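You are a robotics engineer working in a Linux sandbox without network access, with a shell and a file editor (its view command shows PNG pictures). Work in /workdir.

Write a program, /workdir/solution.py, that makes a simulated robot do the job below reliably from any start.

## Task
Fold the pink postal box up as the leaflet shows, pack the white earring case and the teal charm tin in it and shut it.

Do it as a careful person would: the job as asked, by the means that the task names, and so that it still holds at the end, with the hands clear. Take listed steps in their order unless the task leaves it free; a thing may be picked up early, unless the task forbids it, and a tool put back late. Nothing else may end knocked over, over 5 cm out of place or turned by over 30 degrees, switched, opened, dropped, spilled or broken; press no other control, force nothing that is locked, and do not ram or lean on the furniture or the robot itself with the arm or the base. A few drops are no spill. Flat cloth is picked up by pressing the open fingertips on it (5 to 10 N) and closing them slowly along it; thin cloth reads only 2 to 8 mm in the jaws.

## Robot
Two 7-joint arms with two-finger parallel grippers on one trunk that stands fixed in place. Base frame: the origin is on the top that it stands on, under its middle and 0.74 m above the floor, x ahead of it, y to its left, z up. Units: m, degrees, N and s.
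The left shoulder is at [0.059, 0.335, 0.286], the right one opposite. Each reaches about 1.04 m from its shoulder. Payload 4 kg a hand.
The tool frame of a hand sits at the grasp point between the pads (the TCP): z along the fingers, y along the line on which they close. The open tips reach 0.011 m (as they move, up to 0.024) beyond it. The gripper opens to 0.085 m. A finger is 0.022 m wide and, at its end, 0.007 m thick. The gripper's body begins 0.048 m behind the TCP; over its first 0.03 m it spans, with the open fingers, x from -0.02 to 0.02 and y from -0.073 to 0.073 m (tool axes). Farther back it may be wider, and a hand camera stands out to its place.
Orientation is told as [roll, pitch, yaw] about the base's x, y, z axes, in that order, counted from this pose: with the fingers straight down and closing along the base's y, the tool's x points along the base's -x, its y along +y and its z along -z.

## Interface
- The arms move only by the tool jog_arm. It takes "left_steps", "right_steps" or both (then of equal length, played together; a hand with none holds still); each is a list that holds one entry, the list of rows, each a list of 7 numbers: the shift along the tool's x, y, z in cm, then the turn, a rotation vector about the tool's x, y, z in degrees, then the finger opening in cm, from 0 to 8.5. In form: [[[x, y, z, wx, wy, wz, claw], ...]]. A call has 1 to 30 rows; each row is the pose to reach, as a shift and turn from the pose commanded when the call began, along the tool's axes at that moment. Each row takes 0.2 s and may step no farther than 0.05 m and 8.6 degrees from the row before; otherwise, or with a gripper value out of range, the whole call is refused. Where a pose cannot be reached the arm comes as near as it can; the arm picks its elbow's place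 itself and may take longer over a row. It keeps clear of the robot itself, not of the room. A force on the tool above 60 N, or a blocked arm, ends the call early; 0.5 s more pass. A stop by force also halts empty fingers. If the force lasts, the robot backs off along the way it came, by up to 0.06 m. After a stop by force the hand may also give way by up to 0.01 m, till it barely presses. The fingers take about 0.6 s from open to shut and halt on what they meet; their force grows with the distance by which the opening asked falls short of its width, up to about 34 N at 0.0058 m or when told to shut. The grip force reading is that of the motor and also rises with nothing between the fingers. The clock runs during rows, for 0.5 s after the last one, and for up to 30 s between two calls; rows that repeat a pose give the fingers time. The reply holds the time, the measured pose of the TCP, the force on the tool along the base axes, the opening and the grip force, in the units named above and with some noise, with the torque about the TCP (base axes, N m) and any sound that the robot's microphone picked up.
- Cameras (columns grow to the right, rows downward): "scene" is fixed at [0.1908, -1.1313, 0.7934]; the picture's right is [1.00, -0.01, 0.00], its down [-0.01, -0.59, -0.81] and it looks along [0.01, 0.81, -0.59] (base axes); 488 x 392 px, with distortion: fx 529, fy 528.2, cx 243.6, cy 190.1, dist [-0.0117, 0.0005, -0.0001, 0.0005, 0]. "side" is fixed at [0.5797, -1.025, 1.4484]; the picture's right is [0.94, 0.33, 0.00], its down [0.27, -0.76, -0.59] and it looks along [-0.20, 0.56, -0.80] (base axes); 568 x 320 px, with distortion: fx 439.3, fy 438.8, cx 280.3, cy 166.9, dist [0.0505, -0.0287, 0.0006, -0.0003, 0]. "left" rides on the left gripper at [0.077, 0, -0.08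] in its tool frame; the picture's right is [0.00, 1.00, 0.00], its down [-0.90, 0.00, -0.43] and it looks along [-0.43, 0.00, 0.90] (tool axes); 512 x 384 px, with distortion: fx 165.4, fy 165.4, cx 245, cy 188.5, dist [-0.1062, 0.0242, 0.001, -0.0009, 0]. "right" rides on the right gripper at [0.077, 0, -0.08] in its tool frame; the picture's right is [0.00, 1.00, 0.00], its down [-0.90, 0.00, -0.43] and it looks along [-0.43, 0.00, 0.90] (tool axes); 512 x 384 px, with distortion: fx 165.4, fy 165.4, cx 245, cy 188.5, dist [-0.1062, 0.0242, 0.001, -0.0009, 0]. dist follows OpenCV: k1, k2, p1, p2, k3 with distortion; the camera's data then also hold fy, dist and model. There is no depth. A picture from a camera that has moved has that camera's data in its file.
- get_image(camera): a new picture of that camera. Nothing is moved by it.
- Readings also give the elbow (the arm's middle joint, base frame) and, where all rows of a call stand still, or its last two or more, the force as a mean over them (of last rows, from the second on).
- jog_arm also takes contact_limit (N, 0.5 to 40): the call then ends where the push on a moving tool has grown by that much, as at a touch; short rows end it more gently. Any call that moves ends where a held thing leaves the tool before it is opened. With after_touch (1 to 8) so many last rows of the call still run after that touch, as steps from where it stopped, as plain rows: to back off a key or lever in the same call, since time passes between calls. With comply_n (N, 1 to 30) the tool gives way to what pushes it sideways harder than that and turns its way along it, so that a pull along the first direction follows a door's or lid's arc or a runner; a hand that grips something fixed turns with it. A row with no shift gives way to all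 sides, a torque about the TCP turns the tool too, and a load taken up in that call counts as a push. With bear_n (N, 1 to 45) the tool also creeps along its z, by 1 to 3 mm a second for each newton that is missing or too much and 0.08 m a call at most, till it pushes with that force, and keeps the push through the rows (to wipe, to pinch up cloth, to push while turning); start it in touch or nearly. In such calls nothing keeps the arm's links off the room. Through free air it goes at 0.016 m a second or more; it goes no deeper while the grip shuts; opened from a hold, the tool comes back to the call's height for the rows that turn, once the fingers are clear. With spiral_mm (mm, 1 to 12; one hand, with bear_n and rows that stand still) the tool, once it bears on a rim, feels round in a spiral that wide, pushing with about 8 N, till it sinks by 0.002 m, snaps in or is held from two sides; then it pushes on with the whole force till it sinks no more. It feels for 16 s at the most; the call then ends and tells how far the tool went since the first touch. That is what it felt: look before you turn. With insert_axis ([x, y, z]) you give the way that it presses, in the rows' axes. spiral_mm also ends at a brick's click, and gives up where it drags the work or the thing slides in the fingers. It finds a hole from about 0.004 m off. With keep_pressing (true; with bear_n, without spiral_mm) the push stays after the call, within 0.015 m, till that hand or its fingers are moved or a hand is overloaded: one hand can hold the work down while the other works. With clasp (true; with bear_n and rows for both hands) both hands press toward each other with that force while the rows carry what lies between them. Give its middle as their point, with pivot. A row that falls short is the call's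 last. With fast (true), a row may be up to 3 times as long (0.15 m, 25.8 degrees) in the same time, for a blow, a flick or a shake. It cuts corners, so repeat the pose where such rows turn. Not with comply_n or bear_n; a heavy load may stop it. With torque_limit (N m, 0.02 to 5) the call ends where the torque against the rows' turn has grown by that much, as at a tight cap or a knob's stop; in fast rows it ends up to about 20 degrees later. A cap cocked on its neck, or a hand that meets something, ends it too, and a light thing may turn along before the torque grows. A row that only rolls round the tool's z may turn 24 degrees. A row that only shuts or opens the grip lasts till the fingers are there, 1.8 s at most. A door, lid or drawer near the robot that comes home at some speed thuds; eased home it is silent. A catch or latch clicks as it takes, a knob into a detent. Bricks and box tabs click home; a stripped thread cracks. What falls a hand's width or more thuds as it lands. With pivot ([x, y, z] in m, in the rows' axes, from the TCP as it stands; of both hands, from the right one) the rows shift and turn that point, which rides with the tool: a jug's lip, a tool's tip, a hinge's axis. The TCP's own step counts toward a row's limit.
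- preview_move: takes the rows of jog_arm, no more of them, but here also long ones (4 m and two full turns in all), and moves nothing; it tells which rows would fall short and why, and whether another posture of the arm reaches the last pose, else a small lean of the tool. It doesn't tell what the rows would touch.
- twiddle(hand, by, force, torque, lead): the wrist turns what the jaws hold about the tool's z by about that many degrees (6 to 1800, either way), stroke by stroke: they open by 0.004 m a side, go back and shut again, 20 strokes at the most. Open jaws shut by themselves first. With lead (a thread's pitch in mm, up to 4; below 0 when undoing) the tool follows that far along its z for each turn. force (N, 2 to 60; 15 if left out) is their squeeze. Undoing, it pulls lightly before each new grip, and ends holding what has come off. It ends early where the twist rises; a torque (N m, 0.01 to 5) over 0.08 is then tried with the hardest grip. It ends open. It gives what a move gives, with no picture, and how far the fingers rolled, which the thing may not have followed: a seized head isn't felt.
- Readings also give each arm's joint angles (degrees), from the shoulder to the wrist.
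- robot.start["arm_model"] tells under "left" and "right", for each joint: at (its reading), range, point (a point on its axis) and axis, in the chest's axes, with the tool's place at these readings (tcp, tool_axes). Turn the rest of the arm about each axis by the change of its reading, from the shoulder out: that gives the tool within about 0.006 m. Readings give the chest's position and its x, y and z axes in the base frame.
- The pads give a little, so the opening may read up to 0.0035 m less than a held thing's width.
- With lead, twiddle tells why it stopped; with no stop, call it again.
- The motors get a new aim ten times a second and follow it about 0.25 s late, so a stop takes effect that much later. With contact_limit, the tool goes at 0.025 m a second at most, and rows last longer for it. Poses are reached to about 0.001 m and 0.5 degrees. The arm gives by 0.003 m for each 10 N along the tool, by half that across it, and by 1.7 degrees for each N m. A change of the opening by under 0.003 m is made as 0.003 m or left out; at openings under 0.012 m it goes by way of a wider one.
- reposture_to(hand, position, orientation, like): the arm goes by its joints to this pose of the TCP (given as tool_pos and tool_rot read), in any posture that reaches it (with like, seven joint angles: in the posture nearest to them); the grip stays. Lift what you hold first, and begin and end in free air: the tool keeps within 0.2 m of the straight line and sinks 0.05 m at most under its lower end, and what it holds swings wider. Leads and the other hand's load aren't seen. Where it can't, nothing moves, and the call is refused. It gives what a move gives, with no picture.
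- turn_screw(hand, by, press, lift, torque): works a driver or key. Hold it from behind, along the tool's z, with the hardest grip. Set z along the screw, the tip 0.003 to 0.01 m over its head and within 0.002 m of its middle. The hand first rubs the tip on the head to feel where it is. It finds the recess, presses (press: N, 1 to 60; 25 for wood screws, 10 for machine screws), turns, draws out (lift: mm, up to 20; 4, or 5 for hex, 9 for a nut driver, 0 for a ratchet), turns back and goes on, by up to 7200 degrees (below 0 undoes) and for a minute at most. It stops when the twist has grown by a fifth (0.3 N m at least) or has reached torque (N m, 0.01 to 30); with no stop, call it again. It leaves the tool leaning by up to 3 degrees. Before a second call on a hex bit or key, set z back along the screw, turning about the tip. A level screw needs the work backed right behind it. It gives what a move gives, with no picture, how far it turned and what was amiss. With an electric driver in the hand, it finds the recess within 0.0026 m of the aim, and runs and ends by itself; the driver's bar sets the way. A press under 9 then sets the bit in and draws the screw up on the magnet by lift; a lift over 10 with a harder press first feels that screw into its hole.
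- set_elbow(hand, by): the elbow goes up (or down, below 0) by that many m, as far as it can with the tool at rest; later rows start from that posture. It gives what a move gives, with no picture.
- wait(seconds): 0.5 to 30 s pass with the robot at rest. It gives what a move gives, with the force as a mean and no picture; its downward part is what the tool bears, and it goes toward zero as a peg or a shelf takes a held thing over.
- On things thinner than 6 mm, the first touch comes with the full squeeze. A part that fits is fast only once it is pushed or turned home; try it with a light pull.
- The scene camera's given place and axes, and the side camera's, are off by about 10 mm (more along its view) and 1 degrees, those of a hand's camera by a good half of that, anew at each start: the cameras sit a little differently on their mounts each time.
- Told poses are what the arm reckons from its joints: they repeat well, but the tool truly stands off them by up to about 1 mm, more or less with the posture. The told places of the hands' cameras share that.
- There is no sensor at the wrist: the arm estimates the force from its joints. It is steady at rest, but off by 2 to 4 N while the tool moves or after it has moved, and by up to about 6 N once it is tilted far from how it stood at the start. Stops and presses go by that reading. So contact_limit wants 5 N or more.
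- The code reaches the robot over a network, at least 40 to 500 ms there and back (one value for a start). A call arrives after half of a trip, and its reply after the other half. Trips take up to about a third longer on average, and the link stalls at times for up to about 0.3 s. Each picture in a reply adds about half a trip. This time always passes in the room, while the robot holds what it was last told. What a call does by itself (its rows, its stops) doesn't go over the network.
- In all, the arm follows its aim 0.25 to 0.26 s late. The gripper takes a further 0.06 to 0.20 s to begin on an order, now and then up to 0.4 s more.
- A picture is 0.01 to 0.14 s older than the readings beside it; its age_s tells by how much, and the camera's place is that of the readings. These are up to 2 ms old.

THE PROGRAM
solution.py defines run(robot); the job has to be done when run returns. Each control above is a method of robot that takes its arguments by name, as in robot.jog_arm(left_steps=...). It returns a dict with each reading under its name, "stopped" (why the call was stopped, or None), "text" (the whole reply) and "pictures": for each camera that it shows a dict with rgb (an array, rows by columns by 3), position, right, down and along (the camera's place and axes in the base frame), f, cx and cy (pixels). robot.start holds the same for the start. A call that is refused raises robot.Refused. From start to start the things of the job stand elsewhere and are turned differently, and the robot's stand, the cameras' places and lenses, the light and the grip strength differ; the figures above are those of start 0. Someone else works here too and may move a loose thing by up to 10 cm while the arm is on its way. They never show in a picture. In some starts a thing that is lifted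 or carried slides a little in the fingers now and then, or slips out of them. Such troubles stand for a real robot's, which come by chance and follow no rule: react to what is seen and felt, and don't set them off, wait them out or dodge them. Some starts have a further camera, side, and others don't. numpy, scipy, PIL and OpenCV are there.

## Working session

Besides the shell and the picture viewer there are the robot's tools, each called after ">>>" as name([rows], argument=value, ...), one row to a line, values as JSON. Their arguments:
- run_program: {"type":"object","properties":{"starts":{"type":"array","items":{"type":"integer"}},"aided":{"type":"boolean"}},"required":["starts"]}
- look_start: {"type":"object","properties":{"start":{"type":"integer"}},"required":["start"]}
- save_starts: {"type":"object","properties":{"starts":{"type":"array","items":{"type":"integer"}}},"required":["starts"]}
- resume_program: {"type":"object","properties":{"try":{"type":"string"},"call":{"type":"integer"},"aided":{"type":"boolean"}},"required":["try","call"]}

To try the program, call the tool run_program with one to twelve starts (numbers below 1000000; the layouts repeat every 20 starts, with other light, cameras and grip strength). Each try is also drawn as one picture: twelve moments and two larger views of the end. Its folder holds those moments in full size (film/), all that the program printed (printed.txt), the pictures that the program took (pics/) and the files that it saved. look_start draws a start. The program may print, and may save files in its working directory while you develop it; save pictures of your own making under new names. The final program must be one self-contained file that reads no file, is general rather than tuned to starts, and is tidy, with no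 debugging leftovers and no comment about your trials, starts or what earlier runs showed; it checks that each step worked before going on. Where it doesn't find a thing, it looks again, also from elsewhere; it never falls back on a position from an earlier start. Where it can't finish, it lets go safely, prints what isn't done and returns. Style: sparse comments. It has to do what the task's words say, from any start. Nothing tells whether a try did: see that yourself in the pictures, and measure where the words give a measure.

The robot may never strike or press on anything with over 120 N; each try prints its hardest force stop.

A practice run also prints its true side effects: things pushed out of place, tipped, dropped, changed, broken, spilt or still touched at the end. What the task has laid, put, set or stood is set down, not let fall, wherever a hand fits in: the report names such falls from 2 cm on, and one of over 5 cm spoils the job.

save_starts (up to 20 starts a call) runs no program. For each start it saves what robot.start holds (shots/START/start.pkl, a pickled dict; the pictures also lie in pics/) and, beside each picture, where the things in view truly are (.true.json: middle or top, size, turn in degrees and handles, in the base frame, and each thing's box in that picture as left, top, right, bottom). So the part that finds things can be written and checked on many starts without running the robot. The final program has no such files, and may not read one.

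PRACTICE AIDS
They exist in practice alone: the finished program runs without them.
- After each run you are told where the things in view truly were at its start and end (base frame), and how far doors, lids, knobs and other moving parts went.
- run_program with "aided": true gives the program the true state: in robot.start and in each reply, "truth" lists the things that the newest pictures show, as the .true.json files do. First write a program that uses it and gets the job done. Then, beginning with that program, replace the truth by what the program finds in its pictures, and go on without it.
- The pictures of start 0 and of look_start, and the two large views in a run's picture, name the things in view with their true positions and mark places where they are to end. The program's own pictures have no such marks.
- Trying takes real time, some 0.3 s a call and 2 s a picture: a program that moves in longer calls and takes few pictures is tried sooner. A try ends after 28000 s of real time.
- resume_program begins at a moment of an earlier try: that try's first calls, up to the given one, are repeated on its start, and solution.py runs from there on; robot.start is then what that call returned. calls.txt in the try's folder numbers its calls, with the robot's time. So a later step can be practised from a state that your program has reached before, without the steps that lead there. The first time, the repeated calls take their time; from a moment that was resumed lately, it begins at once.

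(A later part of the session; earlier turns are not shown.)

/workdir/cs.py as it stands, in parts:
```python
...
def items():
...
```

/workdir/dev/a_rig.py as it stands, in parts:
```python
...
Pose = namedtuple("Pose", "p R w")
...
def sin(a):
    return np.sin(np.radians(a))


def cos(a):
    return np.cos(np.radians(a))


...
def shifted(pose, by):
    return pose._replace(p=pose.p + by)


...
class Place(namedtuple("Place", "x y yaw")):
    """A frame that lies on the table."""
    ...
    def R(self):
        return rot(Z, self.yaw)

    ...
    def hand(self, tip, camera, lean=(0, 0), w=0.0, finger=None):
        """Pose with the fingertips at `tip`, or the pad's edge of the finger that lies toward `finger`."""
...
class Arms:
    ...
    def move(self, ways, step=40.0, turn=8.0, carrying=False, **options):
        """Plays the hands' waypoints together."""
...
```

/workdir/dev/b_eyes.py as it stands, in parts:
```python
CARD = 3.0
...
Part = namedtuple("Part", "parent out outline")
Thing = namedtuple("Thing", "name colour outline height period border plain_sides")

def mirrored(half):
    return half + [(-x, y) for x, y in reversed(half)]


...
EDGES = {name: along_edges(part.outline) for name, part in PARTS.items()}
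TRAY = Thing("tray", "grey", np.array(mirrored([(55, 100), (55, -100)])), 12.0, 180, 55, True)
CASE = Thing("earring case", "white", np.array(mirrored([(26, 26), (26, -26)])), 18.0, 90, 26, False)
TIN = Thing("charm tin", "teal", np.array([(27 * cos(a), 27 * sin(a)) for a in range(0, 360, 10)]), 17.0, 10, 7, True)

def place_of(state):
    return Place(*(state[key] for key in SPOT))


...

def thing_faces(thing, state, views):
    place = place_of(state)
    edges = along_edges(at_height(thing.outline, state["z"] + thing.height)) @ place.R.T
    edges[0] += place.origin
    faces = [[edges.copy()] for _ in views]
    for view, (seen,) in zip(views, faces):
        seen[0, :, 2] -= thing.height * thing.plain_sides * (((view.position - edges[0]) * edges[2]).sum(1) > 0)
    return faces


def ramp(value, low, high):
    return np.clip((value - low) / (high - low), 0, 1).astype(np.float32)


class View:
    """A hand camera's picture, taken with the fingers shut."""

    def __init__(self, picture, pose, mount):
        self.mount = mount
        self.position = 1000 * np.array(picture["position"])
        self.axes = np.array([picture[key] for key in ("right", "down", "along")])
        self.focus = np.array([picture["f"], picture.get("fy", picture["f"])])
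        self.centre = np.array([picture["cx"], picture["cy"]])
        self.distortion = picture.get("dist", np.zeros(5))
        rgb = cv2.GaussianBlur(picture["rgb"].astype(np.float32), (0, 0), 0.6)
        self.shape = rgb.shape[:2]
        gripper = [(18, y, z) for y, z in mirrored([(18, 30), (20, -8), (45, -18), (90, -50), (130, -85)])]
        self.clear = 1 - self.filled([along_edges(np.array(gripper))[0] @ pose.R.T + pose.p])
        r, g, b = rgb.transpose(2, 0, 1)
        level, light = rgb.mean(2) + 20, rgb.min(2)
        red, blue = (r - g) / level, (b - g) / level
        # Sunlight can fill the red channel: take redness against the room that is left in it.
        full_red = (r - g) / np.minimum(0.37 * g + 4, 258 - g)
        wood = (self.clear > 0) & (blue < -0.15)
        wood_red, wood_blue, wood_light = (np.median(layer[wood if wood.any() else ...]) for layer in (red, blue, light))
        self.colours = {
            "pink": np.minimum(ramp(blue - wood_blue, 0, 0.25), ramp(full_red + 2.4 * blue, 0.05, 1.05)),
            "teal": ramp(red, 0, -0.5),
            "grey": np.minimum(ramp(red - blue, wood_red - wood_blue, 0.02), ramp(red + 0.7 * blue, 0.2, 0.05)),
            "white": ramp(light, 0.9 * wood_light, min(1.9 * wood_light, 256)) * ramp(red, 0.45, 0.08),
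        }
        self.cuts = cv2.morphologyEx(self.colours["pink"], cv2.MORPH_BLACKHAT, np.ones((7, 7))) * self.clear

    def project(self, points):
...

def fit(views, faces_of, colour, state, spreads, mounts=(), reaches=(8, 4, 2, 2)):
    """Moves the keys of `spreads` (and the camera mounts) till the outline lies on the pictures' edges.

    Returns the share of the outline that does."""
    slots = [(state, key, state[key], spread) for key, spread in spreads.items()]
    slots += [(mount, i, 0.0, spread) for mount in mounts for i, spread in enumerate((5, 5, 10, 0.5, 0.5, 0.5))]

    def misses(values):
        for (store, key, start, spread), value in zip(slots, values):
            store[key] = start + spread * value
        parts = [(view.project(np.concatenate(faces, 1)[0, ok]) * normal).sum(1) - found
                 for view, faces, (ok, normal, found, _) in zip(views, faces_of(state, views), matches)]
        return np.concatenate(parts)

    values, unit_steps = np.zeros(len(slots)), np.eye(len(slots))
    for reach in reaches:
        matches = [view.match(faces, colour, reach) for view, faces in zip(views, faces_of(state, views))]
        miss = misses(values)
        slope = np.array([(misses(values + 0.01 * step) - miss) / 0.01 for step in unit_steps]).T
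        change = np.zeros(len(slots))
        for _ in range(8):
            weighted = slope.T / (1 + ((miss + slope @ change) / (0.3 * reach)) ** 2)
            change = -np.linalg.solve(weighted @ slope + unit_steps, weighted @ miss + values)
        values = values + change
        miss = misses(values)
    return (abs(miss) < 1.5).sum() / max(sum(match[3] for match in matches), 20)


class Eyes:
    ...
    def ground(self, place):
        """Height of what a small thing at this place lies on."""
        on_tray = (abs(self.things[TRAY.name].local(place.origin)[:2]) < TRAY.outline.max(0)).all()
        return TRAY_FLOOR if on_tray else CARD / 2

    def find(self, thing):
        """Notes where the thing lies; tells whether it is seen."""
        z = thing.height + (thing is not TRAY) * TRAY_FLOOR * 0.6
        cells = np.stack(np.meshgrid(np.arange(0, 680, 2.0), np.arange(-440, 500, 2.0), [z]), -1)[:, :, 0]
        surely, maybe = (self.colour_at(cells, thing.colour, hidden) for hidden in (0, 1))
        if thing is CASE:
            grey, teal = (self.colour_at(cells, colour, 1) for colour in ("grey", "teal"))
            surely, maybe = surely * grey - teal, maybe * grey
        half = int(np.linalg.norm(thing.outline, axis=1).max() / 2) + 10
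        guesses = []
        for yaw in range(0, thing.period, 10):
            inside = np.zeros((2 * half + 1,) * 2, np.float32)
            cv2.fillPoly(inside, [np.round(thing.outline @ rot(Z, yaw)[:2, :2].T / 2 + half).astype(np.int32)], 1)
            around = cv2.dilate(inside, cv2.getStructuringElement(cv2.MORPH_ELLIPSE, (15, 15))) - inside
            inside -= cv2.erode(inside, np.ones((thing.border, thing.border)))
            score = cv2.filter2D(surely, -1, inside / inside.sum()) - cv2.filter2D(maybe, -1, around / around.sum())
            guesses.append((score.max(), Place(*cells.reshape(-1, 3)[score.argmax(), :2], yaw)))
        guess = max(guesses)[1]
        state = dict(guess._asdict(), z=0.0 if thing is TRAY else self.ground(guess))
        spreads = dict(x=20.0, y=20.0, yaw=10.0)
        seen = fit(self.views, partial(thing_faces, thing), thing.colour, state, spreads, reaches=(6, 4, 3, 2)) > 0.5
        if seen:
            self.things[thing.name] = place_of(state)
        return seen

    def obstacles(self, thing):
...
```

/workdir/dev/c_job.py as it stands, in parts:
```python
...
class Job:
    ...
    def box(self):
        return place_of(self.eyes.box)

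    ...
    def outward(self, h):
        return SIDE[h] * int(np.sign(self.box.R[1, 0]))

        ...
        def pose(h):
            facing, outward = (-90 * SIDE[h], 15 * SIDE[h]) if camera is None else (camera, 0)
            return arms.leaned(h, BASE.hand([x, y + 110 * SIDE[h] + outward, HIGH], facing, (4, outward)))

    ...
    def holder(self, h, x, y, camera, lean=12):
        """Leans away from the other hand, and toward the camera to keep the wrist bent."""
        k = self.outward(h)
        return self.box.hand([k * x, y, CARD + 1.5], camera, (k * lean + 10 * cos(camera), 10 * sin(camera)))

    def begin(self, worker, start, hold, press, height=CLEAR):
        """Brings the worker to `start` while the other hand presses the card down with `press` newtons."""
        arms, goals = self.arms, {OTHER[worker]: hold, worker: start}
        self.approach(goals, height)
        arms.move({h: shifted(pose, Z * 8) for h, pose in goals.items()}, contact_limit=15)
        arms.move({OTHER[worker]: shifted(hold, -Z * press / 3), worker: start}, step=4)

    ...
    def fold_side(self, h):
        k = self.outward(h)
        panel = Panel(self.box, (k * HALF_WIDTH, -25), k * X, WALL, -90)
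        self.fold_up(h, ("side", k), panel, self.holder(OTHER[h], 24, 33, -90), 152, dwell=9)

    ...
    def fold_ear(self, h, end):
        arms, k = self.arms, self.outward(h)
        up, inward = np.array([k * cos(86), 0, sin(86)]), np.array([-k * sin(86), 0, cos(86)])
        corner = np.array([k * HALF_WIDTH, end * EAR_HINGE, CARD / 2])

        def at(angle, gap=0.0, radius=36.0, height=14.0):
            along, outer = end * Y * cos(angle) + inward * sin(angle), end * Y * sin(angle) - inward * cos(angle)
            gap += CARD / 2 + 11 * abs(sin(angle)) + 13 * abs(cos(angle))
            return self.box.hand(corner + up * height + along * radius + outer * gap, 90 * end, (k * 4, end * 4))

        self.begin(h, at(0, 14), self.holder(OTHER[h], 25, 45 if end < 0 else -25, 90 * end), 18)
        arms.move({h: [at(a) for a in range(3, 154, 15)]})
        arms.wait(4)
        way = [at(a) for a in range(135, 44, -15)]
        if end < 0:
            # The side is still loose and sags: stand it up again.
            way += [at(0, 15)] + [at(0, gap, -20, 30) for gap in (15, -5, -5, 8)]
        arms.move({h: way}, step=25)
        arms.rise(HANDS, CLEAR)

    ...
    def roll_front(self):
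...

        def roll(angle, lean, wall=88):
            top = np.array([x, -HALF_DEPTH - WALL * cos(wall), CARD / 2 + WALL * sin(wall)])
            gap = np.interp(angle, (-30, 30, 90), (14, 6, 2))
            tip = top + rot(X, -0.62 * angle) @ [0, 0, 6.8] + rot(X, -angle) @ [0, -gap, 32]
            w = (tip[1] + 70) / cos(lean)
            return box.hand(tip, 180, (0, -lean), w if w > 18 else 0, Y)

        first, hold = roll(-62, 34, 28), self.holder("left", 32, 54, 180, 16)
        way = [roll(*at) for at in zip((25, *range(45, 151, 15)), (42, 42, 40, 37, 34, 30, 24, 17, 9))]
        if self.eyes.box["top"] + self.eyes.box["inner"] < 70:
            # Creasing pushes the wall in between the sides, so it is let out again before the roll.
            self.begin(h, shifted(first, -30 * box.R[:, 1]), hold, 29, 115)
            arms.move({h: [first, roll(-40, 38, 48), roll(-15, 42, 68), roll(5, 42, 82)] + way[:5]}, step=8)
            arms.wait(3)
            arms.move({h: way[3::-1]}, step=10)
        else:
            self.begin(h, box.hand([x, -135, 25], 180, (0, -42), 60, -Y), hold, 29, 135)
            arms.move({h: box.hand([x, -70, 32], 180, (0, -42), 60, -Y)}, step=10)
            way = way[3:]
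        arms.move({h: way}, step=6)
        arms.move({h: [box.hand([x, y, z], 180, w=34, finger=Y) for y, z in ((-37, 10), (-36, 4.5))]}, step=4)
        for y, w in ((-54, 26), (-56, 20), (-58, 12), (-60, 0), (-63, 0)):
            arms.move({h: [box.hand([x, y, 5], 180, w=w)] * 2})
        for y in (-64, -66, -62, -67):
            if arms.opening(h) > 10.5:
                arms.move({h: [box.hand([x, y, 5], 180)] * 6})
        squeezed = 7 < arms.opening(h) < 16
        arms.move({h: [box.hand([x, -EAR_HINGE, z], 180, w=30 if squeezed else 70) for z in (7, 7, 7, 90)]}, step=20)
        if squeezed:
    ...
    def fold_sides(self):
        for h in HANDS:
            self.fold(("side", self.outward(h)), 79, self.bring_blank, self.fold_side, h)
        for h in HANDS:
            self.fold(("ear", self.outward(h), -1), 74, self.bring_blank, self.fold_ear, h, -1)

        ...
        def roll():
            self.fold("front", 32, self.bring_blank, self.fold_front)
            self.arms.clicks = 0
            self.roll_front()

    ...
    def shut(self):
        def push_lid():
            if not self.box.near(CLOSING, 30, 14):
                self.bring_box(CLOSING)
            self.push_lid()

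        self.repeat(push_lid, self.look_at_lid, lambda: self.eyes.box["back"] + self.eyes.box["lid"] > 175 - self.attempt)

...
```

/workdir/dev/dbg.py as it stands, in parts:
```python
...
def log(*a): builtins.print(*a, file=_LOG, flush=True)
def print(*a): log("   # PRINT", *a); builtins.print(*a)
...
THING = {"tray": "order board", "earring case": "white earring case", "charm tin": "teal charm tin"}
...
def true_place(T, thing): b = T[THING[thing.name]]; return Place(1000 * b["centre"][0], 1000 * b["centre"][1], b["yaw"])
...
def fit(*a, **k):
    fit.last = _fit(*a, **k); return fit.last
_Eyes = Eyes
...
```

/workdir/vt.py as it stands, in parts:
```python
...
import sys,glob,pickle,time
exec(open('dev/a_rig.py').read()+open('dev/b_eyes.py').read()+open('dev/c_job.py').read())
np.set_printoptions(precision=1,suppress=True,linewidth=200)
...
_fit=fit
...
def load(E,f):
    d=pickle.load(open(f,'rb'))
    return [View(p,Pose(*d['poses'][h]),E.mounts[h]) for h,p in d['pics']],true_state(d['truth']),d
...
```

>>> run_program(starts=[137,116,100], aided=true)

```text
start 137: the program ran to its end; ended at 870 s after 422 calls; force stops 0; side effects: none; picture: runs/063_start137/film.png
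truly, at the start (base frame, m): pink postal box middle [0.266, -0.162, 0.002], turned 101.0 degrees; white earring case middle [0.297, 0.185, 0.017], turned 3.0 degrees; pink postal box inside top [0.264, -0.162, 0.003], turned 101.0 degrees; teal charm tin middle [0.301, 0.097, 0.017], turned 3.0 degrees; pink postal box left front ear middle [0.377, -0.249, 0.002], turned to -0.0 degrees (shut 90.0, open 0.0); pink postal box left side middle [0.286, -0.267, 0.002], turned to -0.0 degrees (shut 90.0, open 0.0); pink postal box inner wall middle [0.413, -0.133, 0.002], turned to -0.0 degrees (shut 90.0, open 0.0); pink postal box wall top middle [0.385, -0.139, 0.002], turned to -0.0 degrees (shut 90.0, open 0.0); pink postal box front wall middle [0.357, -0.144, 0.002], turned to -0.0 degrees (shut 90.0, open 0.0); order board middle [0.299, 0.14, 0.006], turned 3.0 degrees; pink postal box right front ear middle [0.336, -0.039, 0.002], turned to -0.0 degrees (shut 90.0, open 0.0); pink postal box left back ear middle [0.196, -0.285, 0.002], turned to 0.0 degrees (shut 90.0, open 0.0); pink postal box right side middle [0.245, -0.057, 0.002], turned to -0.0 degrees (shut 90.0, open 0.0); pink postal box back wall middle [0.175, -0.18, 0.002], turned to -0.0 degrees (shut 90.0, open 0.0); pink postal box left lid wing middle [0.105, -0.291, 0.002], turned to 0.0 degrees (shut 90.0, open 0.0)
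truly, at the end (base frame, m): pink postal box middle [0.243, -0.101, 0.002], turned -114.0 degrees; white earring case middle [0.231, -0.131, 0.012], turned 157.0 degrees; pink postal box inside top [0.245, -0.102, 0.003], turned -114.0 degrees; teal charm tin middle [0.255, -0.071, 0.012], turned 159.0 degrees; pink postal box left lid wing middle [0.277, -0.031, 0.03], turned to 88.0 degrees (shut 90.0, open 0.0); pink postal box left side middle [0.276, -0.026, 0.027], turned to 89.6 degrees (shut 90.0, open 0.0); pink postal box lid middle [0.247, -0.103, 0.049], turned to 92.6 degrees (shut 90.0, open 0.0); pink postal box wall top middle [0.185, -0.075, 0.053], turned to 82.4 degrees (shut 90.0, open 0.0); pink postal box left front ear middle [0.206, -0.027, 0.027], turned to 89.6 degrees (shut 90.0, open 0.0); pink postal box left back ear middle [0.322, -0.078, 0.027], turned to 90.0 degrees (shut 90.0, open 0.0); pink postal box inner wall middle [0.188, -0.077, 0.028], turned to 96.7 degrees (shut 90.0, open 0.0); pink postal box lid flap middle [0.191, -0.078, 0.025], turned to 87.6 degrees (shut 90.0, open 0.0); pink postal box front wall middle [0.182, -0.074, 0.027], turned to 89.5 degrees (shut 90.0, open 0.0); order board middle [0.298, 0.143, 0.006], turned 2.0 degrees; pink postal box back wall middle [0.304, -0.128, 0.027], turned to 90.4 degrees (shut 90.0, open 0.0); pink postal box right front ear middle [0.164, -0.123, 0.027], turned to 89.6 degrees (shut 90.0, open 0.0)
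truly, parts that move: pink postal box left front ear turns from 90 (shut) to 0 (open) degrees: -0 at the start, -27.9 to 152.8 on the way, 89.6 at the end; pink postal box left side turns from 90 (shut) to 0 (open) degrees: -0 at the start, -0 to 146.6 on the way, 89.6 at the end; pink postal box inner wall turns from 90 (shut) to 0 (open) degrees: -0 at the start, -0 to 111 on the way, 96.7 at the end; pink postal box wall top turns from 90 (shut) to 0 (open) degrees: -0 at the start, -0 to 97.3 on the way, 82.4 at the end; pink postal box front wall turns from 90 (shut) to 0 (open) degrees: -0 at the start, -0 to 90.5 on the way, 89.5 at the end; pink postal box right front ear turns from 90 (shut) to 0 (open) degrees: -0 at the start, -27.9 to 154.2 on the way, 89.6 at the end; pink postal box left back ear turns from 90 (shut) to 0 (open) degrees: 0 at the start, -27.9 to 154.4 on the way, 90 at the end; pink postal box right side turns from 90 (shut) to 0 (open) degrees: -0 at the start, -0 to 146.6 on the way, 89.6 at the end
The box is folded, packed and shut.

start 116: the program ran to its end; ended at 921 s after 488 calls; force stops 0; side effects: none; picture: runs/063_start116/film.png
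truly, at the start (base frame, m): pink postal box middle [0.161, -0.151, 0.002], turned 36.0 degrees; white earring case middle [0.329, -0.013, 0.017], turned 119.0 degrees; pink postal box inside top [0.16, -0.15, 0.003], turned 36.0 degrees; teal charm tin middle [0.406, 0.03, 0.017], turned 119.0 degrees; pink postal box right front ear middle [0.302, -0.163, 0.002], turned to -0.0 degrees (shut 90.0, open 0.0); pink postal box inner wall middle [0.248, -0.272, 0.002], turned to -0.0 degrees (shut 90.0, open 0.0); pink postal box wall top middle [0.232, -0.249, 0.002], turned to -0.0 degrees (shut 90.0, open 0.0); order board middle [0.369, 0.009, 0.006], turned 119.0 degrees; pink postal box front wall middle [0.215, -0.226, 0.002], turned to -0.0 degrees (shut 90.0, open 0.0); pink postal box right side middle [0.248, -0.088, 0.002], turned to -0.0 degrees (shut 90.0, open 0.0); pink postal box left front ear middle [0.128, -0.289, 0.002], turned to -0.0 degrees (shut 90.0, open 0.0); pink postal box left side middle [0.074, -0.214, 0.002], turned to -0.0 degrees (shut 90.0, open 0.0); pink postal box right back ear middle [0.194, -0.014, 0.002], turned to 0.0 degrees (shut 90.0, open 0.0)
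truly, at the end (base frame, m): pink postal box middle [0.161, -0.155, 0.002], turned -114.0 degrees; white earring case middle [0.145, -0.187, 0.012], turned -23.0 degrees; pink postal box inside top [0.162, -0.156, 0.003], turned -114.0 degrees; teal charm tin middle [0.171, -0.128, 0.012], turned -19.0 degrees; pink postal box left lid wing middle [0.197, -0.086, 0.03], turned to 88.0 degrees (shut 90.0, open 0.0); pink postal box left back ear middle [0.24, -0.133, 0.027], turned to 89.5 degrees (shut 90.0, open 0.0); pink postal box left side middle [0.194, -0.081, 0.027], turned to 89.8 degrees (shut 90.0, open 0.0); pink postal box lid middle [0.167, -0.158, 0.049], turned to 95.4 degrees (shut 90.0, open 0.0); pink postal box back wall middle [0.222, -0.183, 0.027], turned to 87.7 degrees (shut 90.0, open 0.0); pink postal box left front ear middle [0.124, -0.081, 0.027], turned to 89.6 degrees (shut 90.0, open 0.0); order board middle [0.369, 0.007, 0.006], turned 119.0 degrees; pink postal box wall top middle [0.103, -0.129, 0.053], turned to 83.3 degrees (shut 90.0, open 0.0); pink postal box inner wall middle [0.106, -0.131, 0.028], turned to 95.9 degrees (shut 90.0, open 0.0); pink postal box front wall middle [0.1, -0.128, 0.027], turned to 89.5 degrees (shut 90.0, open 0.0); pink postal box right lid wing middle [0.133, -0.228, 0.03], turned to 88.0 degrees (shut 90.0, open 0.0); pink postal box right side middle [0.127, -0.229, 0.027], turned to 89.8 degrees (shut 90.0, open 0.0)
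truly, parts that move: pink postal box right front ear turns from 90 (shut) to 0 (open) degrees: -0 at the start, -32.4 to 150.5 on the way, 89.6 at the end; pink postal box inner wall turns from 90 (shut) to 0 (open) degrees: -0 at the start, -0 to 109.7 on the way, 95.9 at the end; pink postal box wall top turns from 90 (shut) to 0 (open) degrees: -0 at the start, -0 to 97.1 on the way, 83.3 at the end; pink postal box front wall turns from 90 (shut) to 0 (open) degrees: -0 at the start, -11.4 to 90.5 on the way, 89.5 at the end; pink postal box right side turns from 90 (shut) to 0 (open) degrees: -0 at the start, -0 to 147.8 on the way, 89.8 at the end; pink postal box left front ear turns from 90 (shut) to 0 (open) degrees: -0 at the start, -27.9 to 145.8 on the way, 89.6 at the end; pink postal box left side turns from 90 (shut) to 0 (open) degrees: -0 at the start, -0 to 146.7 on the way, 89.8 at the end; pink postal box right back ear turns from 90 (shut) to 0 (open) degrees: 0 at the start, -32.4 to 153.9 on the way, 89.5 at the end
Interrupted: the earring case is no longer where it was
The box is folded, packed and shut.

start 100: the program ran to its end; ended at 922 s after 457 calls; force stops 0; side effects: none; picture: runs/063_start100/film.png
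truly, at the start (base frame, m): pink postal box middle [0.287, -0.189, 0.002], turned 54.0 degrees; white earring case middle [0.37, 0.164, 0.017], turned -55.0 degrees; pink postal box inside top [0.286, -0.188, 0.003], turned 54.0 degrees; teal charm tin middle [0.298, 0.114, 0.017], turned -55.0 degrees; pink postal box right front ear middle [0.425, -0.156, 0.002], turned to -0.0 degrees (shut 90.0, open 0.0); pink postal box front wall middle [0.362, -0.243, 0.002], turned to -0.0 degrees (shut 90.0, open 0.0); pink postal box wall top middle [0.386, -0.26, 0.002], turned to -0.0 degrees (shut 90.0, open 0.0); pink postal box inner wall middle [0.409, -0.276, 0.002], turned to -0.0 degrees (shut 90.0, open 0.0); pink postal box right side middle [0.35, -0.102, 0.002], turned to -0.0 degrees (shut 90.0, open 0.0); order board middle [0.333, 0.138, 0.006], turned -55.0 degrees; pink postal box right back ear middle [0.275, -0.049, 0.002], turned to 0.0 degrees (shut 90.0, open 0.0); pink postal box left front ear middle [0.3, -0.33, 0.002], turned to -0.0 degrees (shut 90.0, open 0.0); pink postal box back wall middle [0.212, -0.135, 0.002], turned to -0.0 degrees (shut 90.0, open 0.0); pink postal box left side middle [0.225, -0.276, 0.002], turned to -0.0 degrees (shut 90.0, open 0.0); pink postal box left back ear middle [0.15, -0.223, 0.002], turned to 0.0 degrees (shut 90.0, open 0.0); pink postal box right lid wing middle [0.195, -0.005, 0.002], turned to 0.0 degrees (shut 90.0, open 0.0)
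truly, at the end (base frame, m): pink postal box middle [0.244, -0.102, 0.002], turned -112.0 degrees; pink postal box inside top [0.246, -0.102, 0.003], turned -112.0 degrees; teal charm tin middle [0.258, -0.07, 0.012], turned 158.0 degrees; pink postal box left lid wing middle [0.278, -0.032, 0.032], turned to 87.9 degrees (shut 90.0, open 0.0); pink postal box left side middle [0.275, -0.026, 0.027], turned to 89.7 degrees (shut 90.0, open 0.0); pink postal box lid middle [0.251, -0.104, 0.051], turned to 93.7 degrees (shut 90.0, open 0.0); pink postal box wall top middle [0.185, -0.078, 0.053], turned to 82.1 degrees (shut 90.0, open 0.0); pink postal box left front ear middle [0.205, -0.029, 0.027], turned to 89.6 degrees (shut 90.0, open 0.0); pink postal box left back ear middle [0.323, -0.076, 0.027], turned to 89.4 degrees (shut 90.0, open 0.0); pink postal box lid flap middle [0.193, -0.081, 0.029], turned to 86.0 degrees (shut 90.0, open 0.0); pink postal box inner wall middle [0.189, -0.079, 0.028], turned to 97.0 degrees (shut 90.0, open 0.0); pink postal box front wall middle [0.182, -0.077, 0.027], turned to 89.5 degrees (shut 90.0, open 0.0); pink postal box back wall middle [0.307, -0.127, 0.027], turned to 87.6 degrees (shut 90.0, open 0.0); order board middle [0.334, 0.137, 0.006], turned -56.0 degrees; pink postal box right front ear middle [0.166, -0.127, 0.027], turned to 89.6 degrees (shut 90.0, open 0.0); pink postal box right back ear middle [0.283, -0.175, 0.027], turned to 89.4 degrees (shut 90.0, open 0.0)
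truly, parts that move: pink postal box right front ear turns from 90 (shut) to 0 (open) degrees: -0 at the start, -30.4 to 149.2 on the way, 89.6 at the end; pink postal box front wall turns from 90 (shut) to 0 (open) degrees: -0 at the start, -0 to 90.5 on the way, 89.5 at the end; pink postal box wall top turns from 90 (shut) to 0 (open) degrees: -0 at the start, -0 to 96.7 on the way, 82.1 at the end; pink postal box inner wall turns from 90 (shut) to 0 (open) degrees: -0 at the start, -0 to 109.8 on the way, 97 at the end; pink postal box right side turns from 90 (shut) to 0 (open) degrees: -0 at the start, -0 to 147.4 on the way, 89.6 at the end; pink postal box right back ear turns from 90 (shut) to 0 (open) degrees: 0 at the start, -30.3 to 151.5 on the way, 89.4 at the end; pink postal box left front ear turns from 90 (shut) to 0 (open) degrees: -0 at the start, -33.3 to 148.7 on the way, 89.6 at the end; pink postal box back wall turns from 90 (shut) to 0 (open) degrees: -0 at the start, -0 to 90.5 on the way, 87.6 at the end
The box is folded, packed and shut.
```

```bash
cd /workdir && python3 sm.py 3
```

```text
== runs/063_start137 mean err [ 0.1  0.6 -0. ]
26(266,-161,101) | 31tray | 41tray | 53(263,-106,104) | 64(293,-7,93) | 74(298,-3,94) | 96(298,-3,93) | 113 s+:87/87 e++:0/-13 e+-:0/-13 | 128 s-:87/87 e-+:0/-13 e--:0/-13 | 140(299,-5,91) | 154(298,-3,94) | 177 front:41/41 | <195 roll_front+34 ['heard: click, click']> | 203(298,-3,93) | 219(197,1,270) | 232(196,0,270) | 244(196,1,270) | 261 back:42/43 | 277 w-:83/86 | 292 w+:85/86 | 312 flap:58/61 | 324(248,-99,257) | 328(248,-99,257) | 328case? | 333case | 333tin | 338tin | 342case | 356 flap:53/61 | 356case | 356tin? | 361tin | 364tin | 377(246,-99,257) | 377case | 377tin | 400 w-:81/88 | 405tray |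 417tray | 422(242,-99,246) | < PRINT The box is folded, packed and shut.>
== runs/063_start100 mean err [ 0.5  0.9 -0.4]
25(286,-188,54) | 30tray | 40tray | 52(271,-116,57) | 62(264,-99,58) | 74(301,-11,83) | 84(301,-2,87) | 106(300,-2,88) | 121 s+:87/87 e++:0/-14 e+-:0/-14 | 136 s-:88/88 e-+:0/-16 e--:0/-16 | 148(302,-2,87) | 160(303,-1,88) | 184 front:40/40 | 212 front:41/44 top:92/48 inner:83/25 | <227 roll_front+34 ['heard: click, click']> | 236(305,-3,88) | 252(197,-0,270) | 265(197,0,270) | 277(197,0,270) | 294 back:43/43 | 310 w-:84/86 | 325 w+:84/86 | 345 flap:58/60 | 358(249,-101,258) | 362(249,-100,258) | 362case? | 367case | 367tin | 372tin | 376case(9.2, -1.2, -0.8) | 390(248,-100,257) | 390case | 390tin? | 395tin | 398tin | 411(247,-100,257) | 411case | 411tin | 436 w-:79/88 | 441tray | 452tray | 457(242,-99,247) | < PRINT The box is folded, packed and shut.>
== runs/063_start116 mean err [-1.2 -0.4  0.1]
27(161,-152,36) | 32tray | 42tray | 53(237,-108,42) | 66(295,-20,76) | 76(301,-3,85) | 86(301,-0,87) | 108(301,-0,88) | 123 s+:87/87 e++:0/-15 e+-:0/-15 | 138 s-:87/87 e-+:0/-13 e--:0/-13 | 150(302,-2,87) | 162(280,21,92) | 174(293,4,91) | 187(294,4,91) | 210 front:40/40 | <229 roll_front+34 ['heard: click, click']> | 238(292,1,90) | 254(196,-1,270) | 267(196,-1,270) | 279(196,-1,270) | 296 back:41/43 | 311 w-:83/85 | 326 w+:84/85 | 348 flap:57/60 | 361(-3.7, -0.4, 0.4) flap:53/60 | 365(-3.6, -0.4, 0.5) flap:52/60 | 365case? | 370case | 370tin | 375tin | 378case(13.6, -1.2, -0.5) | < PRINT Interrupted: the earring case is no longer where it was> | 384(-3.6, -0.7, 0.5) flap:49/60 | 384case? | 389case | 389tin | 394tin | 397case | 411(-3.5, -0.6, 0.2)(246,-100,257) | 411case | 411tin? | 416tin | 419tin | 432(-3.8, -1.0, 0.5)(244,-100,257) | 432case | 432tin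 | 454 w-:80/88 | 459tray | 472 flap:45/84 | 483tray | 488 w-:79/88 | < PRINT The box is folded, packed and shut.>
```

```bash
cd /workdir && mkdir -p keep && cp -r dev keep/dev_063; for s in 137 116 100; do mkdir -p data/063_$s; cp runs/063_start$s/look*.pkl data/063_$s/; done
cat > lg.sh <<'E'
# sh lg.sh TRY FROM TO
awk -F'#' -v a=$2 -v b=$3 '{n=$2+0} n>=a && n<=b' runs/$1/log.txt | sed 's/ Q.*//; s/; the commanded.*//' | cut -c1-${4:-150}
E
sh lg.sh 063_start100 188 228; echo; sh lg.sh 063_start116 150 162
```

```text
#188 begin+4 F3,3,2 F2,-1,-0
#189 begin+5 F-1,4,19 F0,-2,-1
#190 roll_front+16 fw=90 iw=13 lfe=92 rfe=92 wt=69 F1,4,20 F2,0,4 w47.2
#191 roll_front+17 iw=11 wt=71 F1,4,19 F2,0,3 w47.2
#192 roll_front+18 fw=73 iw=2 lfe=88 rfe=88 wt=46 F1,4,19 F2,-1,-2
#193 roll_front+23 fw=63 iw=51 ls=90 rs=90 wt=67 F2,3,18 F-13,-2,21 w43.2
#194 roll_front+24 iw=43 wt=73 F2,3,18 F-2,-2,17 w46.8
#195 roll_front+26 F2,3,18 F-3,-2,15 w46.8
#196 roll_front+26 F2,3,18 F-6,-1,14 w46.8
#197 roll_front+26 fw=61 F2,3,18 F-8,-1,15 w46.8
#198 roll_front+26 fw=60 F2,3,18 F-8,-1,15 w47.2
#199 roll_front+26 fw=53 iw=40 wt=78 F2,3,18 F-3,-0,13 w46.8
#200 roll_front+29 box(303,-3,1,89,0) fw=50 F2,3,18 F-2,-0,12 w46.8
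#201 roll_front+29 fw=48 wt=80 F2,3,18 F-0,1,9 w46.8
#202 roll_front+29 F3,3,18 F4,0,8 w46.4
#203 roll_front+29 fw=45 F2,2,18 F0,1,8 w46.4
#204 roll_front+31 iw=25 lfe=86 ls=88 rfe=86 rs=88 wt=48 F3,3,18 F2,-0,-1 w70.4
#205 roll_front+35 F3,2,0 F2,-0,-1 w70.4
#212 LOOK t=440  a0.85 (303,-2,88) err 1.2,0.8,-0.4 front:41/44 top:92/48 inner:83/25 e++:0/-14 e+-:93/86 e-+:0/-16 e--:93/86
#215 begin+4 F3,-1,1 F2,-1,0 w60.4
#216 begin+5 wt=51 F3,2,21 F2,-1,1 w60.4
#217 roll_front+21 fw=79 iw=27 lfe=88 rfe=88 wt=56 F3,2,21 F4,-2,-2 w60.8
#218 roll_front+23 fw=88 iw=53 ls=90 rs=90 wt=97 F2,2,21 F-2,-0,2 w26.8
#219 roll_front+24 iw=56 F3,2,21 F-2,-2,1 w34.4
#220 roll_front+26 iw=62 F3,2,21 F-2,-0,-1 w27.6
#221 roll_front+26 iw=73 wt=90 F3,2,21 F-2,-2,-1 w24.4
#222 roll_front+26 iw=98 wt=74 F3,2,21 F2,-2,-1 w16.8
#223 roll_front+26 fw=90 iw=110 wt=70 F3,3,21 F2,-2,-0 w9.2
#224 roll_front+26 F3,3,21 F-1,-3,2 w9.2
#225 roll_front+31 iw=102 wt=77 F3,3,21 F1,-0,1 w30.4
#226 roll_front+33 F3,4,21 F0,-1,1
   #227 roll_front+34 ['heard: click, click']
#227 roll_front+34 iw=98 wt=81 F3,3,21 F-2,-1,13
#228 roll_front+35 F2,0,-2 F1,-1,-2

#150 LOOK t=291  a0.86 (302,-2,87) err -0.6,-0.6,0.1 e++:0/-15 e+-:91/87 e-+:0/-13 e--:0/-13
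#152 begin+4 F2,-1,1 F-0,-0,2
#153 begin+5 F1,1,14 F-0,-0,2
#154 fold_ear+11 box(274,15,5,88,3) bw=3 fw=-11 iw=2 lfe=30 ls=111 wt=8 F-11,4,26 F25,-14,10
#155 fold_ear+12 F-11,4,26 F22,-14,11
#156 fold_ear+17 box(279,20,2,92,0) bw=0 fw=-0 lfe=15 ls=87 wt=1 F-2,4,16 F0,-1,1
#157 fold_ear+18 F3,-0,-1 F-0,-1,0
#162 LOOK t=318  a0.84 (280,21,92) err 0.3,1.1,0.4 e++:0/-15 e+-:93/86 e-+:0/-13 e--:15/15
```

```bash
cd /workdir && grep -h "roll_front+16" runs/063*/log.txt | cut -c1-90; python3 - <<'E'
p='dev/c_job.py'; s=open(p).read()
def rep(a,b,n=1):
    global s
    assert s.count(a)==n,(a,s.count(a)); s=s.replace(a,b)
rep("y, CARD + 1.5], camera","y, CARD], camera")
rep("152, dwell=9","150, dwell=9")
a=s.index("        first, hold = roll("); b=s.index("        arms.move({h: [box.hand([x, y, z], 180, w=34")
s=s[:a]+'''        first, hold = roll(-62, 34, 28), self.holder("left", 32, 54, 180, 16)
        if self.eyes.box["top"] + self.eyes.box["inner"] < 40:
            self.begin(h, shifted(first, -30 * box.R[:, 1]), hold, 27, 115)
            arms.move({h: [first, roll(-40, 38, 48), roll(-15, 42, 68), roll(5, 42, 82)]
                       + [roll(25, 42), roll(45, 42), roll(60, 40)]}, step=8)
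        else:
            # Creased by an earlier attempt: the outer finger raises the wall.
            self.begin(h, box.hand([x, -150, 25], 180, (0, -42), 60, -Y), hold, 27, 135)
            arms.move({h: box.hand([x, -69, 32], 180, (0, -42), 60, -Y)}, step=10)
        arms.move({h: [roll(*at) for at in zip(range(75, 151, 15), (37, 34, 30, 24, 17, 9))]}, step=6)
'''+s[b:]
rep('''        def at(angle, gap=0.0, radius=36.0, height=14.0):
            along, outer = end * Y * cos(angle) + inward * sin(angle), end * Y * sin(angle) - inward * cos(angle)
            gap += CARD / 2 + 11 * abs(sin(angle)) + 13 * abs(cos(angle))
            return self.box.hand(corner + up * height + along * radius + outer * gap, 90 * end, (k * 4, end * 4))

        self.begin(h, at(0, 14),''','''        def at(angle, gap=0.0, radius=36.0, height=14.0, lean=4.0):
            along, outer = end * Y * cos(angle) + inward * sin(angle), end * Y * sin(angle) - inward * cos(angle)
            gap += CARD / 2 + 11 * abs(sin(angle)) + 13 * abs(cos(angle))
            return self.box.hand(corner + up * height + along * radius + outer * gap, 90 * end, (k * lean, end * 4))

        # The push starts low and far out, or the side would give way instead of the ear.
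        self.begin(h, at(0, 17, 50, 7, 14),''')
rep("[at(a) for a in range(3, 154, 15)]})","[at(a, -6, 50, 7, 14) for a in (0, 15, 30)] + [at(a) for a in range(63, 154, 15)]}, step=15)")
rep('''("side", self.outward(h)), 79''','''("side", self.outward(h)), 82''')
open(p,'w').write(s)
E
cat lk.py vs.sh; sed -n 1,60p vt.py | cut -c1-200
```

```text
#190 roll_front+16 fw=90 iw=13 lfe=92 rfe=92 wt=69 F1,4,20 F2,0,4 w47.2
#216 roll_front+16 box(292,2,1,90,0) fw=90 iw=13 lfe=97 rfe=92 wt=70 F-1,1,25 F-1,-1,8 w46
#183 roll_front+16 fw=88 iw=13 lfe=92 rfe=95 rs=86 wt=71 F-1,3,23 F1,-2,6 w46.8
"""python3 lk.py scale files... -> v/m.png (pictures of look pickles)"""
import sys,pickle,numpy as np,cv2
sc=float(sys.argv[1]); R=[]
for f in sys.argv[2:]:
    P=[p['rgb'] for h,p in pickle.load(open(f,'rb'))['pics']]
    R.append(np.hstack([cv2.resize(p,(int(512*sc),int(384*sc)),interpolation=cv2.INTER_CUBIC) for p in (P*2)[:2]]))
cv2.imwrite('v/m.png',np.vstack(R)[...,::-1])
# sh vs.sh FLAG dirs...
f=$1; shift; echo "$@" | tr ' ' '\n' | xargs -P2 -I{} python3 vt.py $f data/{}
"""offline vision test: python3 vt.py [-f] [-s] [-v] data/DIR... (priors = truth + noise)"""
import sys,glob,pickle,time
exec(open('dev/a_rig.py').read()+open('dev/b_eyes.py').read()+open('dev/c_job.py').read())
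np.set_printoptions(precision=1,suppress=True,linewidth=200)
src=open('dev/dbg.py').read(); exec(src[src.index('NAMES = {'):src.index('#END')])
_fit=fit
def fit(*a,**k):
    fit.last=_fit(*a,**k); return fit.last
def load(E,f):
    d=pickle.load(open(f,'rb'))
    return [View(p,Pose(*d['poses'][h]),E.mounts[h]) for h,p in d['pics']],true_state(d['truth']),d
def draw(E,d,faces,name,sc=2):
    out=[]
    for (h,p),v,F in zip(d['pics'],E.views[-2:],faces[-2:]):
        im=cv2.resize(p['rgb'],None,fx=sc,fy=sc,interpolation=cv2.INTER_CUBIC)
        for f in F:
            for u in v.project(f[0]): cv2.circle(im,tuple(np.round((u+.5)*sc-.5).astype(int).tolist()),0,(0,0,255),1)
        out.append(im)
    cv2.imwrite(name,np.hstack(out)[...,::-1])
def eyes_for(D):
    E=Eyes(None); F=sorted(glob.glob(D+'/look*.pkl')); d=pickle.load(open(F[-1],'rb'))
    if 'mounts' in d: E.mounts=d['mounts']
    elif D.endswith('_5'): E.mounts={'left':np.array([2.2,.4,-7.1,-.6,.4,-.4]),'right':np.array([7.1,-1.6,14.1,-.7,.2,-.2])}
    else:
        E.views=sum((load(E,f)[0] for f in F[7:10]),[]); E.box.update(load(E,F[8])[1]); E.follow(calibrate=True)
    return E,F
if __name__=='__main__':
  rs=np.random.RandomState(0)
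  for D in [a for a in sys.argv[1:] if a[0]!='-']:
    E,F=eyes_for(D); R=[]; notes=[]; prev=None; FR={t.name:[] for t in (TRAY,CASE,TIN)}
    for f in F:
        E.views,T,d=load(E,f); n=f[-7:-4]
        if '-f' in sys.argv:
            for th in (TRAY,CASE,TIN):
                t=d['truth'].get(THING[th.name])
                if not t or 'order board' not in d['truth'] or T['lid']>50 or t['t']<d['truth']['pink postal box']['t']: continue
                E.things={TRAY.name:true_place(d['truth'],TRAY)}; P=true_place(d['truth'],th)
                if not any(v.sample(v.clear,v.project(P.world(at_height(th.outline,20)))[None]).all() for v in E.views): continue
                ok=E.find(th); e=np.subtract(E.things[th.name],P) if ok else np.zeros(3); e[2]=wrap(e[2],th.period)*(th is not TIN)
                FR[th.name].append((fit.last,*e))
                if not ok or abs(e).max()>3.5: notes.append('%s %s a%.2f %s'%(n,th.colour,fit.last,e if ok else 'none'))
            continue
        if len(E.views)<2: continue
        E.locked=set(LATCHED) if T['inner']>80 else set()
        ch=[k for k in NAMES if k not in E.locked and prev and abs(T[k]-prev[k])>10][:1] if '-s' in sys.argv else []
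        prev=T; E.box.update(T); E.box.update({k:T[k]+rs.randn()*s for k,s in zip(SPOT,(4,4,1.5))}); E.box.update({k:LATCHED[k] for k in E.locked})
        E.search=lambda:None
        ok=E.follow(ch); B=E.box; e=np.array([B['x']-T['x'],B['y']-T['y'],wrap(B['yaw']-T['yaw'])]); R.append((fit.last,*e))
        bad=['%s%.0f/%.0f'%(short(k)+':',B[k],T[k]) for k in NAMES if k not in E.locked and (abs(B[k]-T[k])>(12,2.5)[k in ch])]
        if not ok or abs(e).max()>3 or bad or fit.last<.7: notes.append('%s a%.2f %s %s'%(n,fit.last,e if abs(e).max()>3 else '',' '.join(bad)))
        if '-v' in sys.argv: draw(E,d,box_faces(B,E.views),'v/f%s.png'%n)
    for k,r in ({'box':R} if R else FR).items():
        A=np.array(r)
        if len(A): print(D,k,len(A),'agree %.2f min %.2f'%(A[:,0].mean(),A[:,0].min()),'rms',np.sqrt((A[:,1:]**2).mean(0)),'mean',A[:,1:].mean(0))
    print('   ',' | '.join(notes)[:900])
```

```bash
cd /workdir && cat > fv.py <<'E'
"""python3 fv.py THING pkl... -> v/f.png : found (red) and true (green) outline, with colour layer"""
import sys,pickle,types
exec(open('dev/a_rig.py').read()); exec(open('dev/b_eyes.py').read())
d=open('dev/dbg.py').read(); exec(d[d.index('NAMES ='):d.index('#END')])
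th={'case':CASE,'tin':TIN,'tray':TRAY}[sys.argv[1]]; rows=[]
for f in sys.argv[2:]:
    D=pickle.load(open(f,'rb')); E=Eyes(None); E.things={k:Place(*v) for k,v in D['things'].items()}; E.box=D['box']
    E.views=[View(p,Pose(*D['poses'][h]),D['mounts'][h]) for h,p in D['pics']]
    ok=E.find(th); P=[(E.things.get(th.name),(255,0,0))]
    if THING[th.name] in D['truth']: P.append((true_place(D['truth'],th),(0,255,0)))
    print(f,ok,*[np.round(p[0]) for p in P])
    for v,(h,p) in zip(E.views,D['pics']):
        c=v.project(P[-1][0].origin+Z*20); R=70 if th is not TRAY else 140; k=420/(2*R); M=np.array([[k,0,-k*(c[0]-R)],[0,k,-k*(c[1]-R)]])
        ims=[cv2.warpAffine(i,M,(420,420)) for i in (p['rgb'],np.dstack([(255*v.colours[th.colour]*(.5+.5*v.clear)).astype(np.uint8)]*3))]
        for pl,col in P:
            for q in v.project(thing_faces(th,dict(pl._asdict(),z=0 if th is TRAY else E.ground(pl)),[v])[0][0][0]): cv2.circle(ims[1],tuple(np.round(M@np.r_[q,1]).astype(int).tolist()),2,col,-1)
        rows.append(np.vstack(ims))
cv2.imwrite('v/f.png',np.hstack(rows)[...,::-1])
E
python3 fv.py case data/063_100/look376.pkl data/063_116/look378.pkl data/063_116/look397.pkl
```

```text
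data/063_100/look376.pkl True [346. 238.  -1.] [337. 239. -90.]
data/063_116/look378.pkl True [261. 237.  -0.] [247. 238.  90.]
data/063_116/look397.pkl True [246. 237.  -0.] [247. 238.  90.]
```

View /workdir/v/f.png

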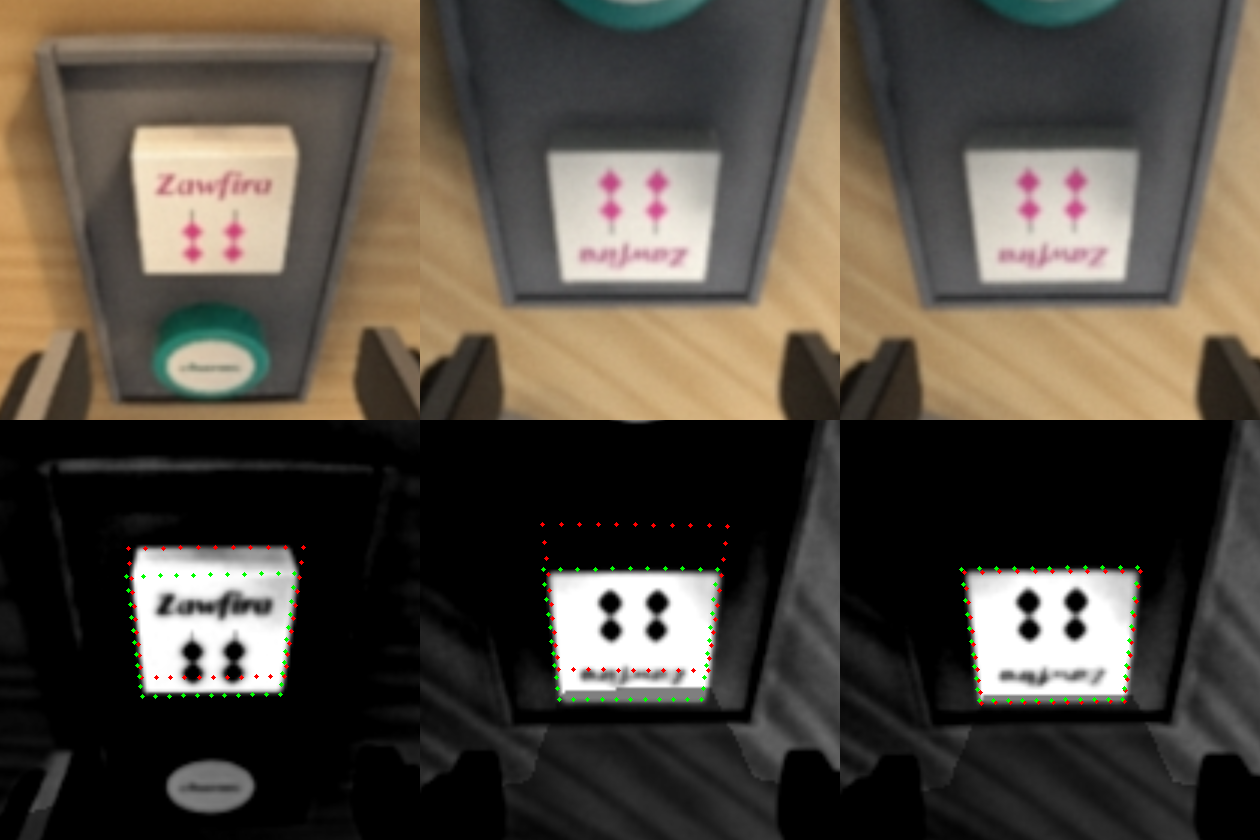

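```bash
cd /workdir && python3 - <<'E'
p='dev/b_eyes.py'; s=open(p).read()
def rep(a,b,n=1):
    global s
    assert s.count(a)==n,(a,s.count(a)); s=s.replace(a,b)
rep(' border plain_sides"',' border"'); rep("180, 55, True)","180, 55)"); rep("90, 26, False)","90, 26)"); rep("10, 7, True)","10, 7)")
rep('''def thing_faces(thing, state, views):
''','''def thing_faces(thing, sides, state, views):
    """For each view, the outline of the thing's top, or of its top and `sides`."""
''')
rep("thing.height * thing.plain_sides *","thing.height * sides *")
rep('''    """A hand camera's picture, taken with the fingers shut."""''','''    """A hand camera's picture."""''')
rep('''        gripper = [(18, y, z) for y, z in mirrored([(18, 30), (20, -8), (45, -18), (90, -50), (130, -85)])]
''','''        finger = [(y + pose.w / 2, z) for y, z in ((0, -15), (0, 30), (18, 30), (20, -8), (45, -18))]
        gripper = [(18, y, z) for y, z in mirrored(finger + [(90, -50), (130, -85)])]
''')
rep('''            "white": ramp(light, 0.9 * wood_light, min(1.9 * wood_light, 256)) * ramp(red, 0.45, 0.08),
''','''            "white": cv2.morphologyEx(white, cv2.MORPH_CLOSE, np.ones((5, 5))),
''')
rep('''        self.colours = {
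''','''        white = ramp(light, 0.9 * wood_light, min(1.9 * wood_light, 256)) * ramp(red, 0.45, 0.08)
        self.colours = {
''')
rep('''        guess = max(guesses)[1]
        state = dict(guess._asdict(), z=0.0 if thing is TRAY else self.ground(guess))
        spreads = dict(x=20.0, y=20.0, yaw=10.0)
        seen = fit(self.views, partial(thing_faces, thing), thing.colour, state, spreads, reaches=(6, 4, 3, 2)) > 0.5
        if seen:
            self.things[thing.name] = place_of(state)
        return seen
''','''        guess, spreads = max(guesses)[1], dict(x=20.0, y=20.0, yaw=10.0)

        def refined(sides):
            state = dict(guess._asdict(), z=0.0 if thing is TRAY else self.ground(guess))
            return fit(self.views, partial(thing_faces, thing, sides), thing.colour, state, spreads), place_of(state)

        agreement, place = max(refined(True), refined(False))
        if agreement > 0.5:
            self.things[thing.name] = place
        return agreement > 0.5
''')
rep("reaches=(8, 4, 2, 2)","reaches=(6, 4, 3, 2)")
open(p,'w').write(s)
for p in ('vt.py','dev/dbg.py'):
    s=open(p).read()
    s=s.replace("fit.last=_fit(*a,**k); return fit.last","r=_fit(*a,**k); fit.last=max(r,fit.last) if getattr(a[1],'args',(0,1))[1] is False else r; return r").replace("fit.last = _fit(*a, **k); return fit.last","r = _fit(*a, **k); fit.last = max(r, fit.last) if getattr(a[1], 'args', (0, 1))[1] is False else r; return r")
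    open(p,'w').write(s)
E
sh vs.sh -f 045_5 045_6 047_5 055_119 056_119 057_108 063_100 063_116 063_137 | cut -c1-330
```

```text
data/045_6 tray 16 agree 0.76 min 0.68 rms [2.2 1.3 0.4] mean [2.  1.1 0.2]
data/045_6 earring case 27 agree 0.98 min 0.94 rms [0.4 1.  0.7] mean [-0.  -1.   0.4]
data/045_6 charm tin 27 agree 1.00 min 0.89 rms [0.6 0.8 0. ] mean [-0.3  0.6  0. ]
    
    
data/045_5 tray 19 agree 0.93 min 0.86 rms [0.9 1.7 0.3] mean [-0.8  1.6  0.2]
data/045_5 earring case 29 agree 0.97 min 0.86 rms [1.7 1.3 0.7] mean [-1.6 -0.9  0.3]
data/045_5 charm tin 29 agree 0.99 min 0.83 rms [2.3 0.7 0. ] mean [-2.2  0.7  0. ]
    
data/056_119 tray 1 agree 0.98 min 0.98 rms [0.6 0.6 0.2] mean [ 0.6  0.6 -0.2]
data/056_119 earring case 2 agree 0.98 min 0.96 rms [1.1 1.5 0.6] mean [-0.7  1.5  0.6]
data/056_119 charm tin 3 agree 1.00 min 1.00 rms [0.5 1.4 0. ] mean [0.3 1.4 0. ]
    
data/055_119 tray 9 agree 0.98 min 0.98 rms [0.9 0.9 0.1] mean [ 0.7  0.8 -0.1]
data/055_119 earring case 16 agree 0.98 min 0.96 rms [0.9 1.1 0.4] mean [0.1 1.  0.2]
data/055_119 charm tin 16 agree 1.00 min 1.00 rms [0.6 1.7 0. ] mean [0.2 1.6 0. ]
    
data/057_108 tray 10 agree 0.97 min 0.96 rms [1.  0.8 0.3] mean [ 0.9 -0.6  0.2]
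data/057_108 earring case 14 agree 0.98 min 0.95 rms [1.4 1.5 0.4] mean [ 1.3 -1.4  0.4]
data/057_108 charm tin 15 agree 0.98 min 0.86 rms [0.6 0.9 0. ] mean [-0.1 -0.6  0. ]
    
data/063_100 tray 9 agree 0.95 min 0.89 rms [0.6 2.1 0.4] mean [ 0.1 -1.8 -0.4]
data/063_100 earring case 15 agree 0.97 min 0.93 rms [1.3 1.4 0.5] mean [ 1.  -1.1 -0.3]
data/063_100 charm tin 14 agree 0.99 min 0.96 rms [0.8 0.5 0. ] mean [0.6 0.1 0. ]
    089 grey a0.89 [ 0.1 -3.6 -0.3]
data/063_116 tray 9 agree 0.95 min 0.83 rms [1.3 0.7 0.4] mean [-1.   0.3 -0. ]
data/063_116 earring case 17 agree 0.98 min 0.86 rms [1.3 1.2 0.4] mean [-1.2 -0.9  0. ]
data/063_116 charm tin 17 agree 1.00 min 0.93 rms [1.4 0.6 0. ] mean [-1.3 -0.4  0. ]
    
data/063_137 tray 8 agree 0.95 min 0.81 rms [0.7 1.3 0.4] mean [ 0.2 -0.8 -0.3]
data/063_137 earring case 12 agree 0.98 min 0.96 rms [0.6 1.1 0.4] mean [ 0.  -0.9  0.1]
data/063_137 charm tin 14 agree 0.99 min 0.92 rms [0.4 0.5 0. ] mean [-0.1 -0.   0. ]
    
```

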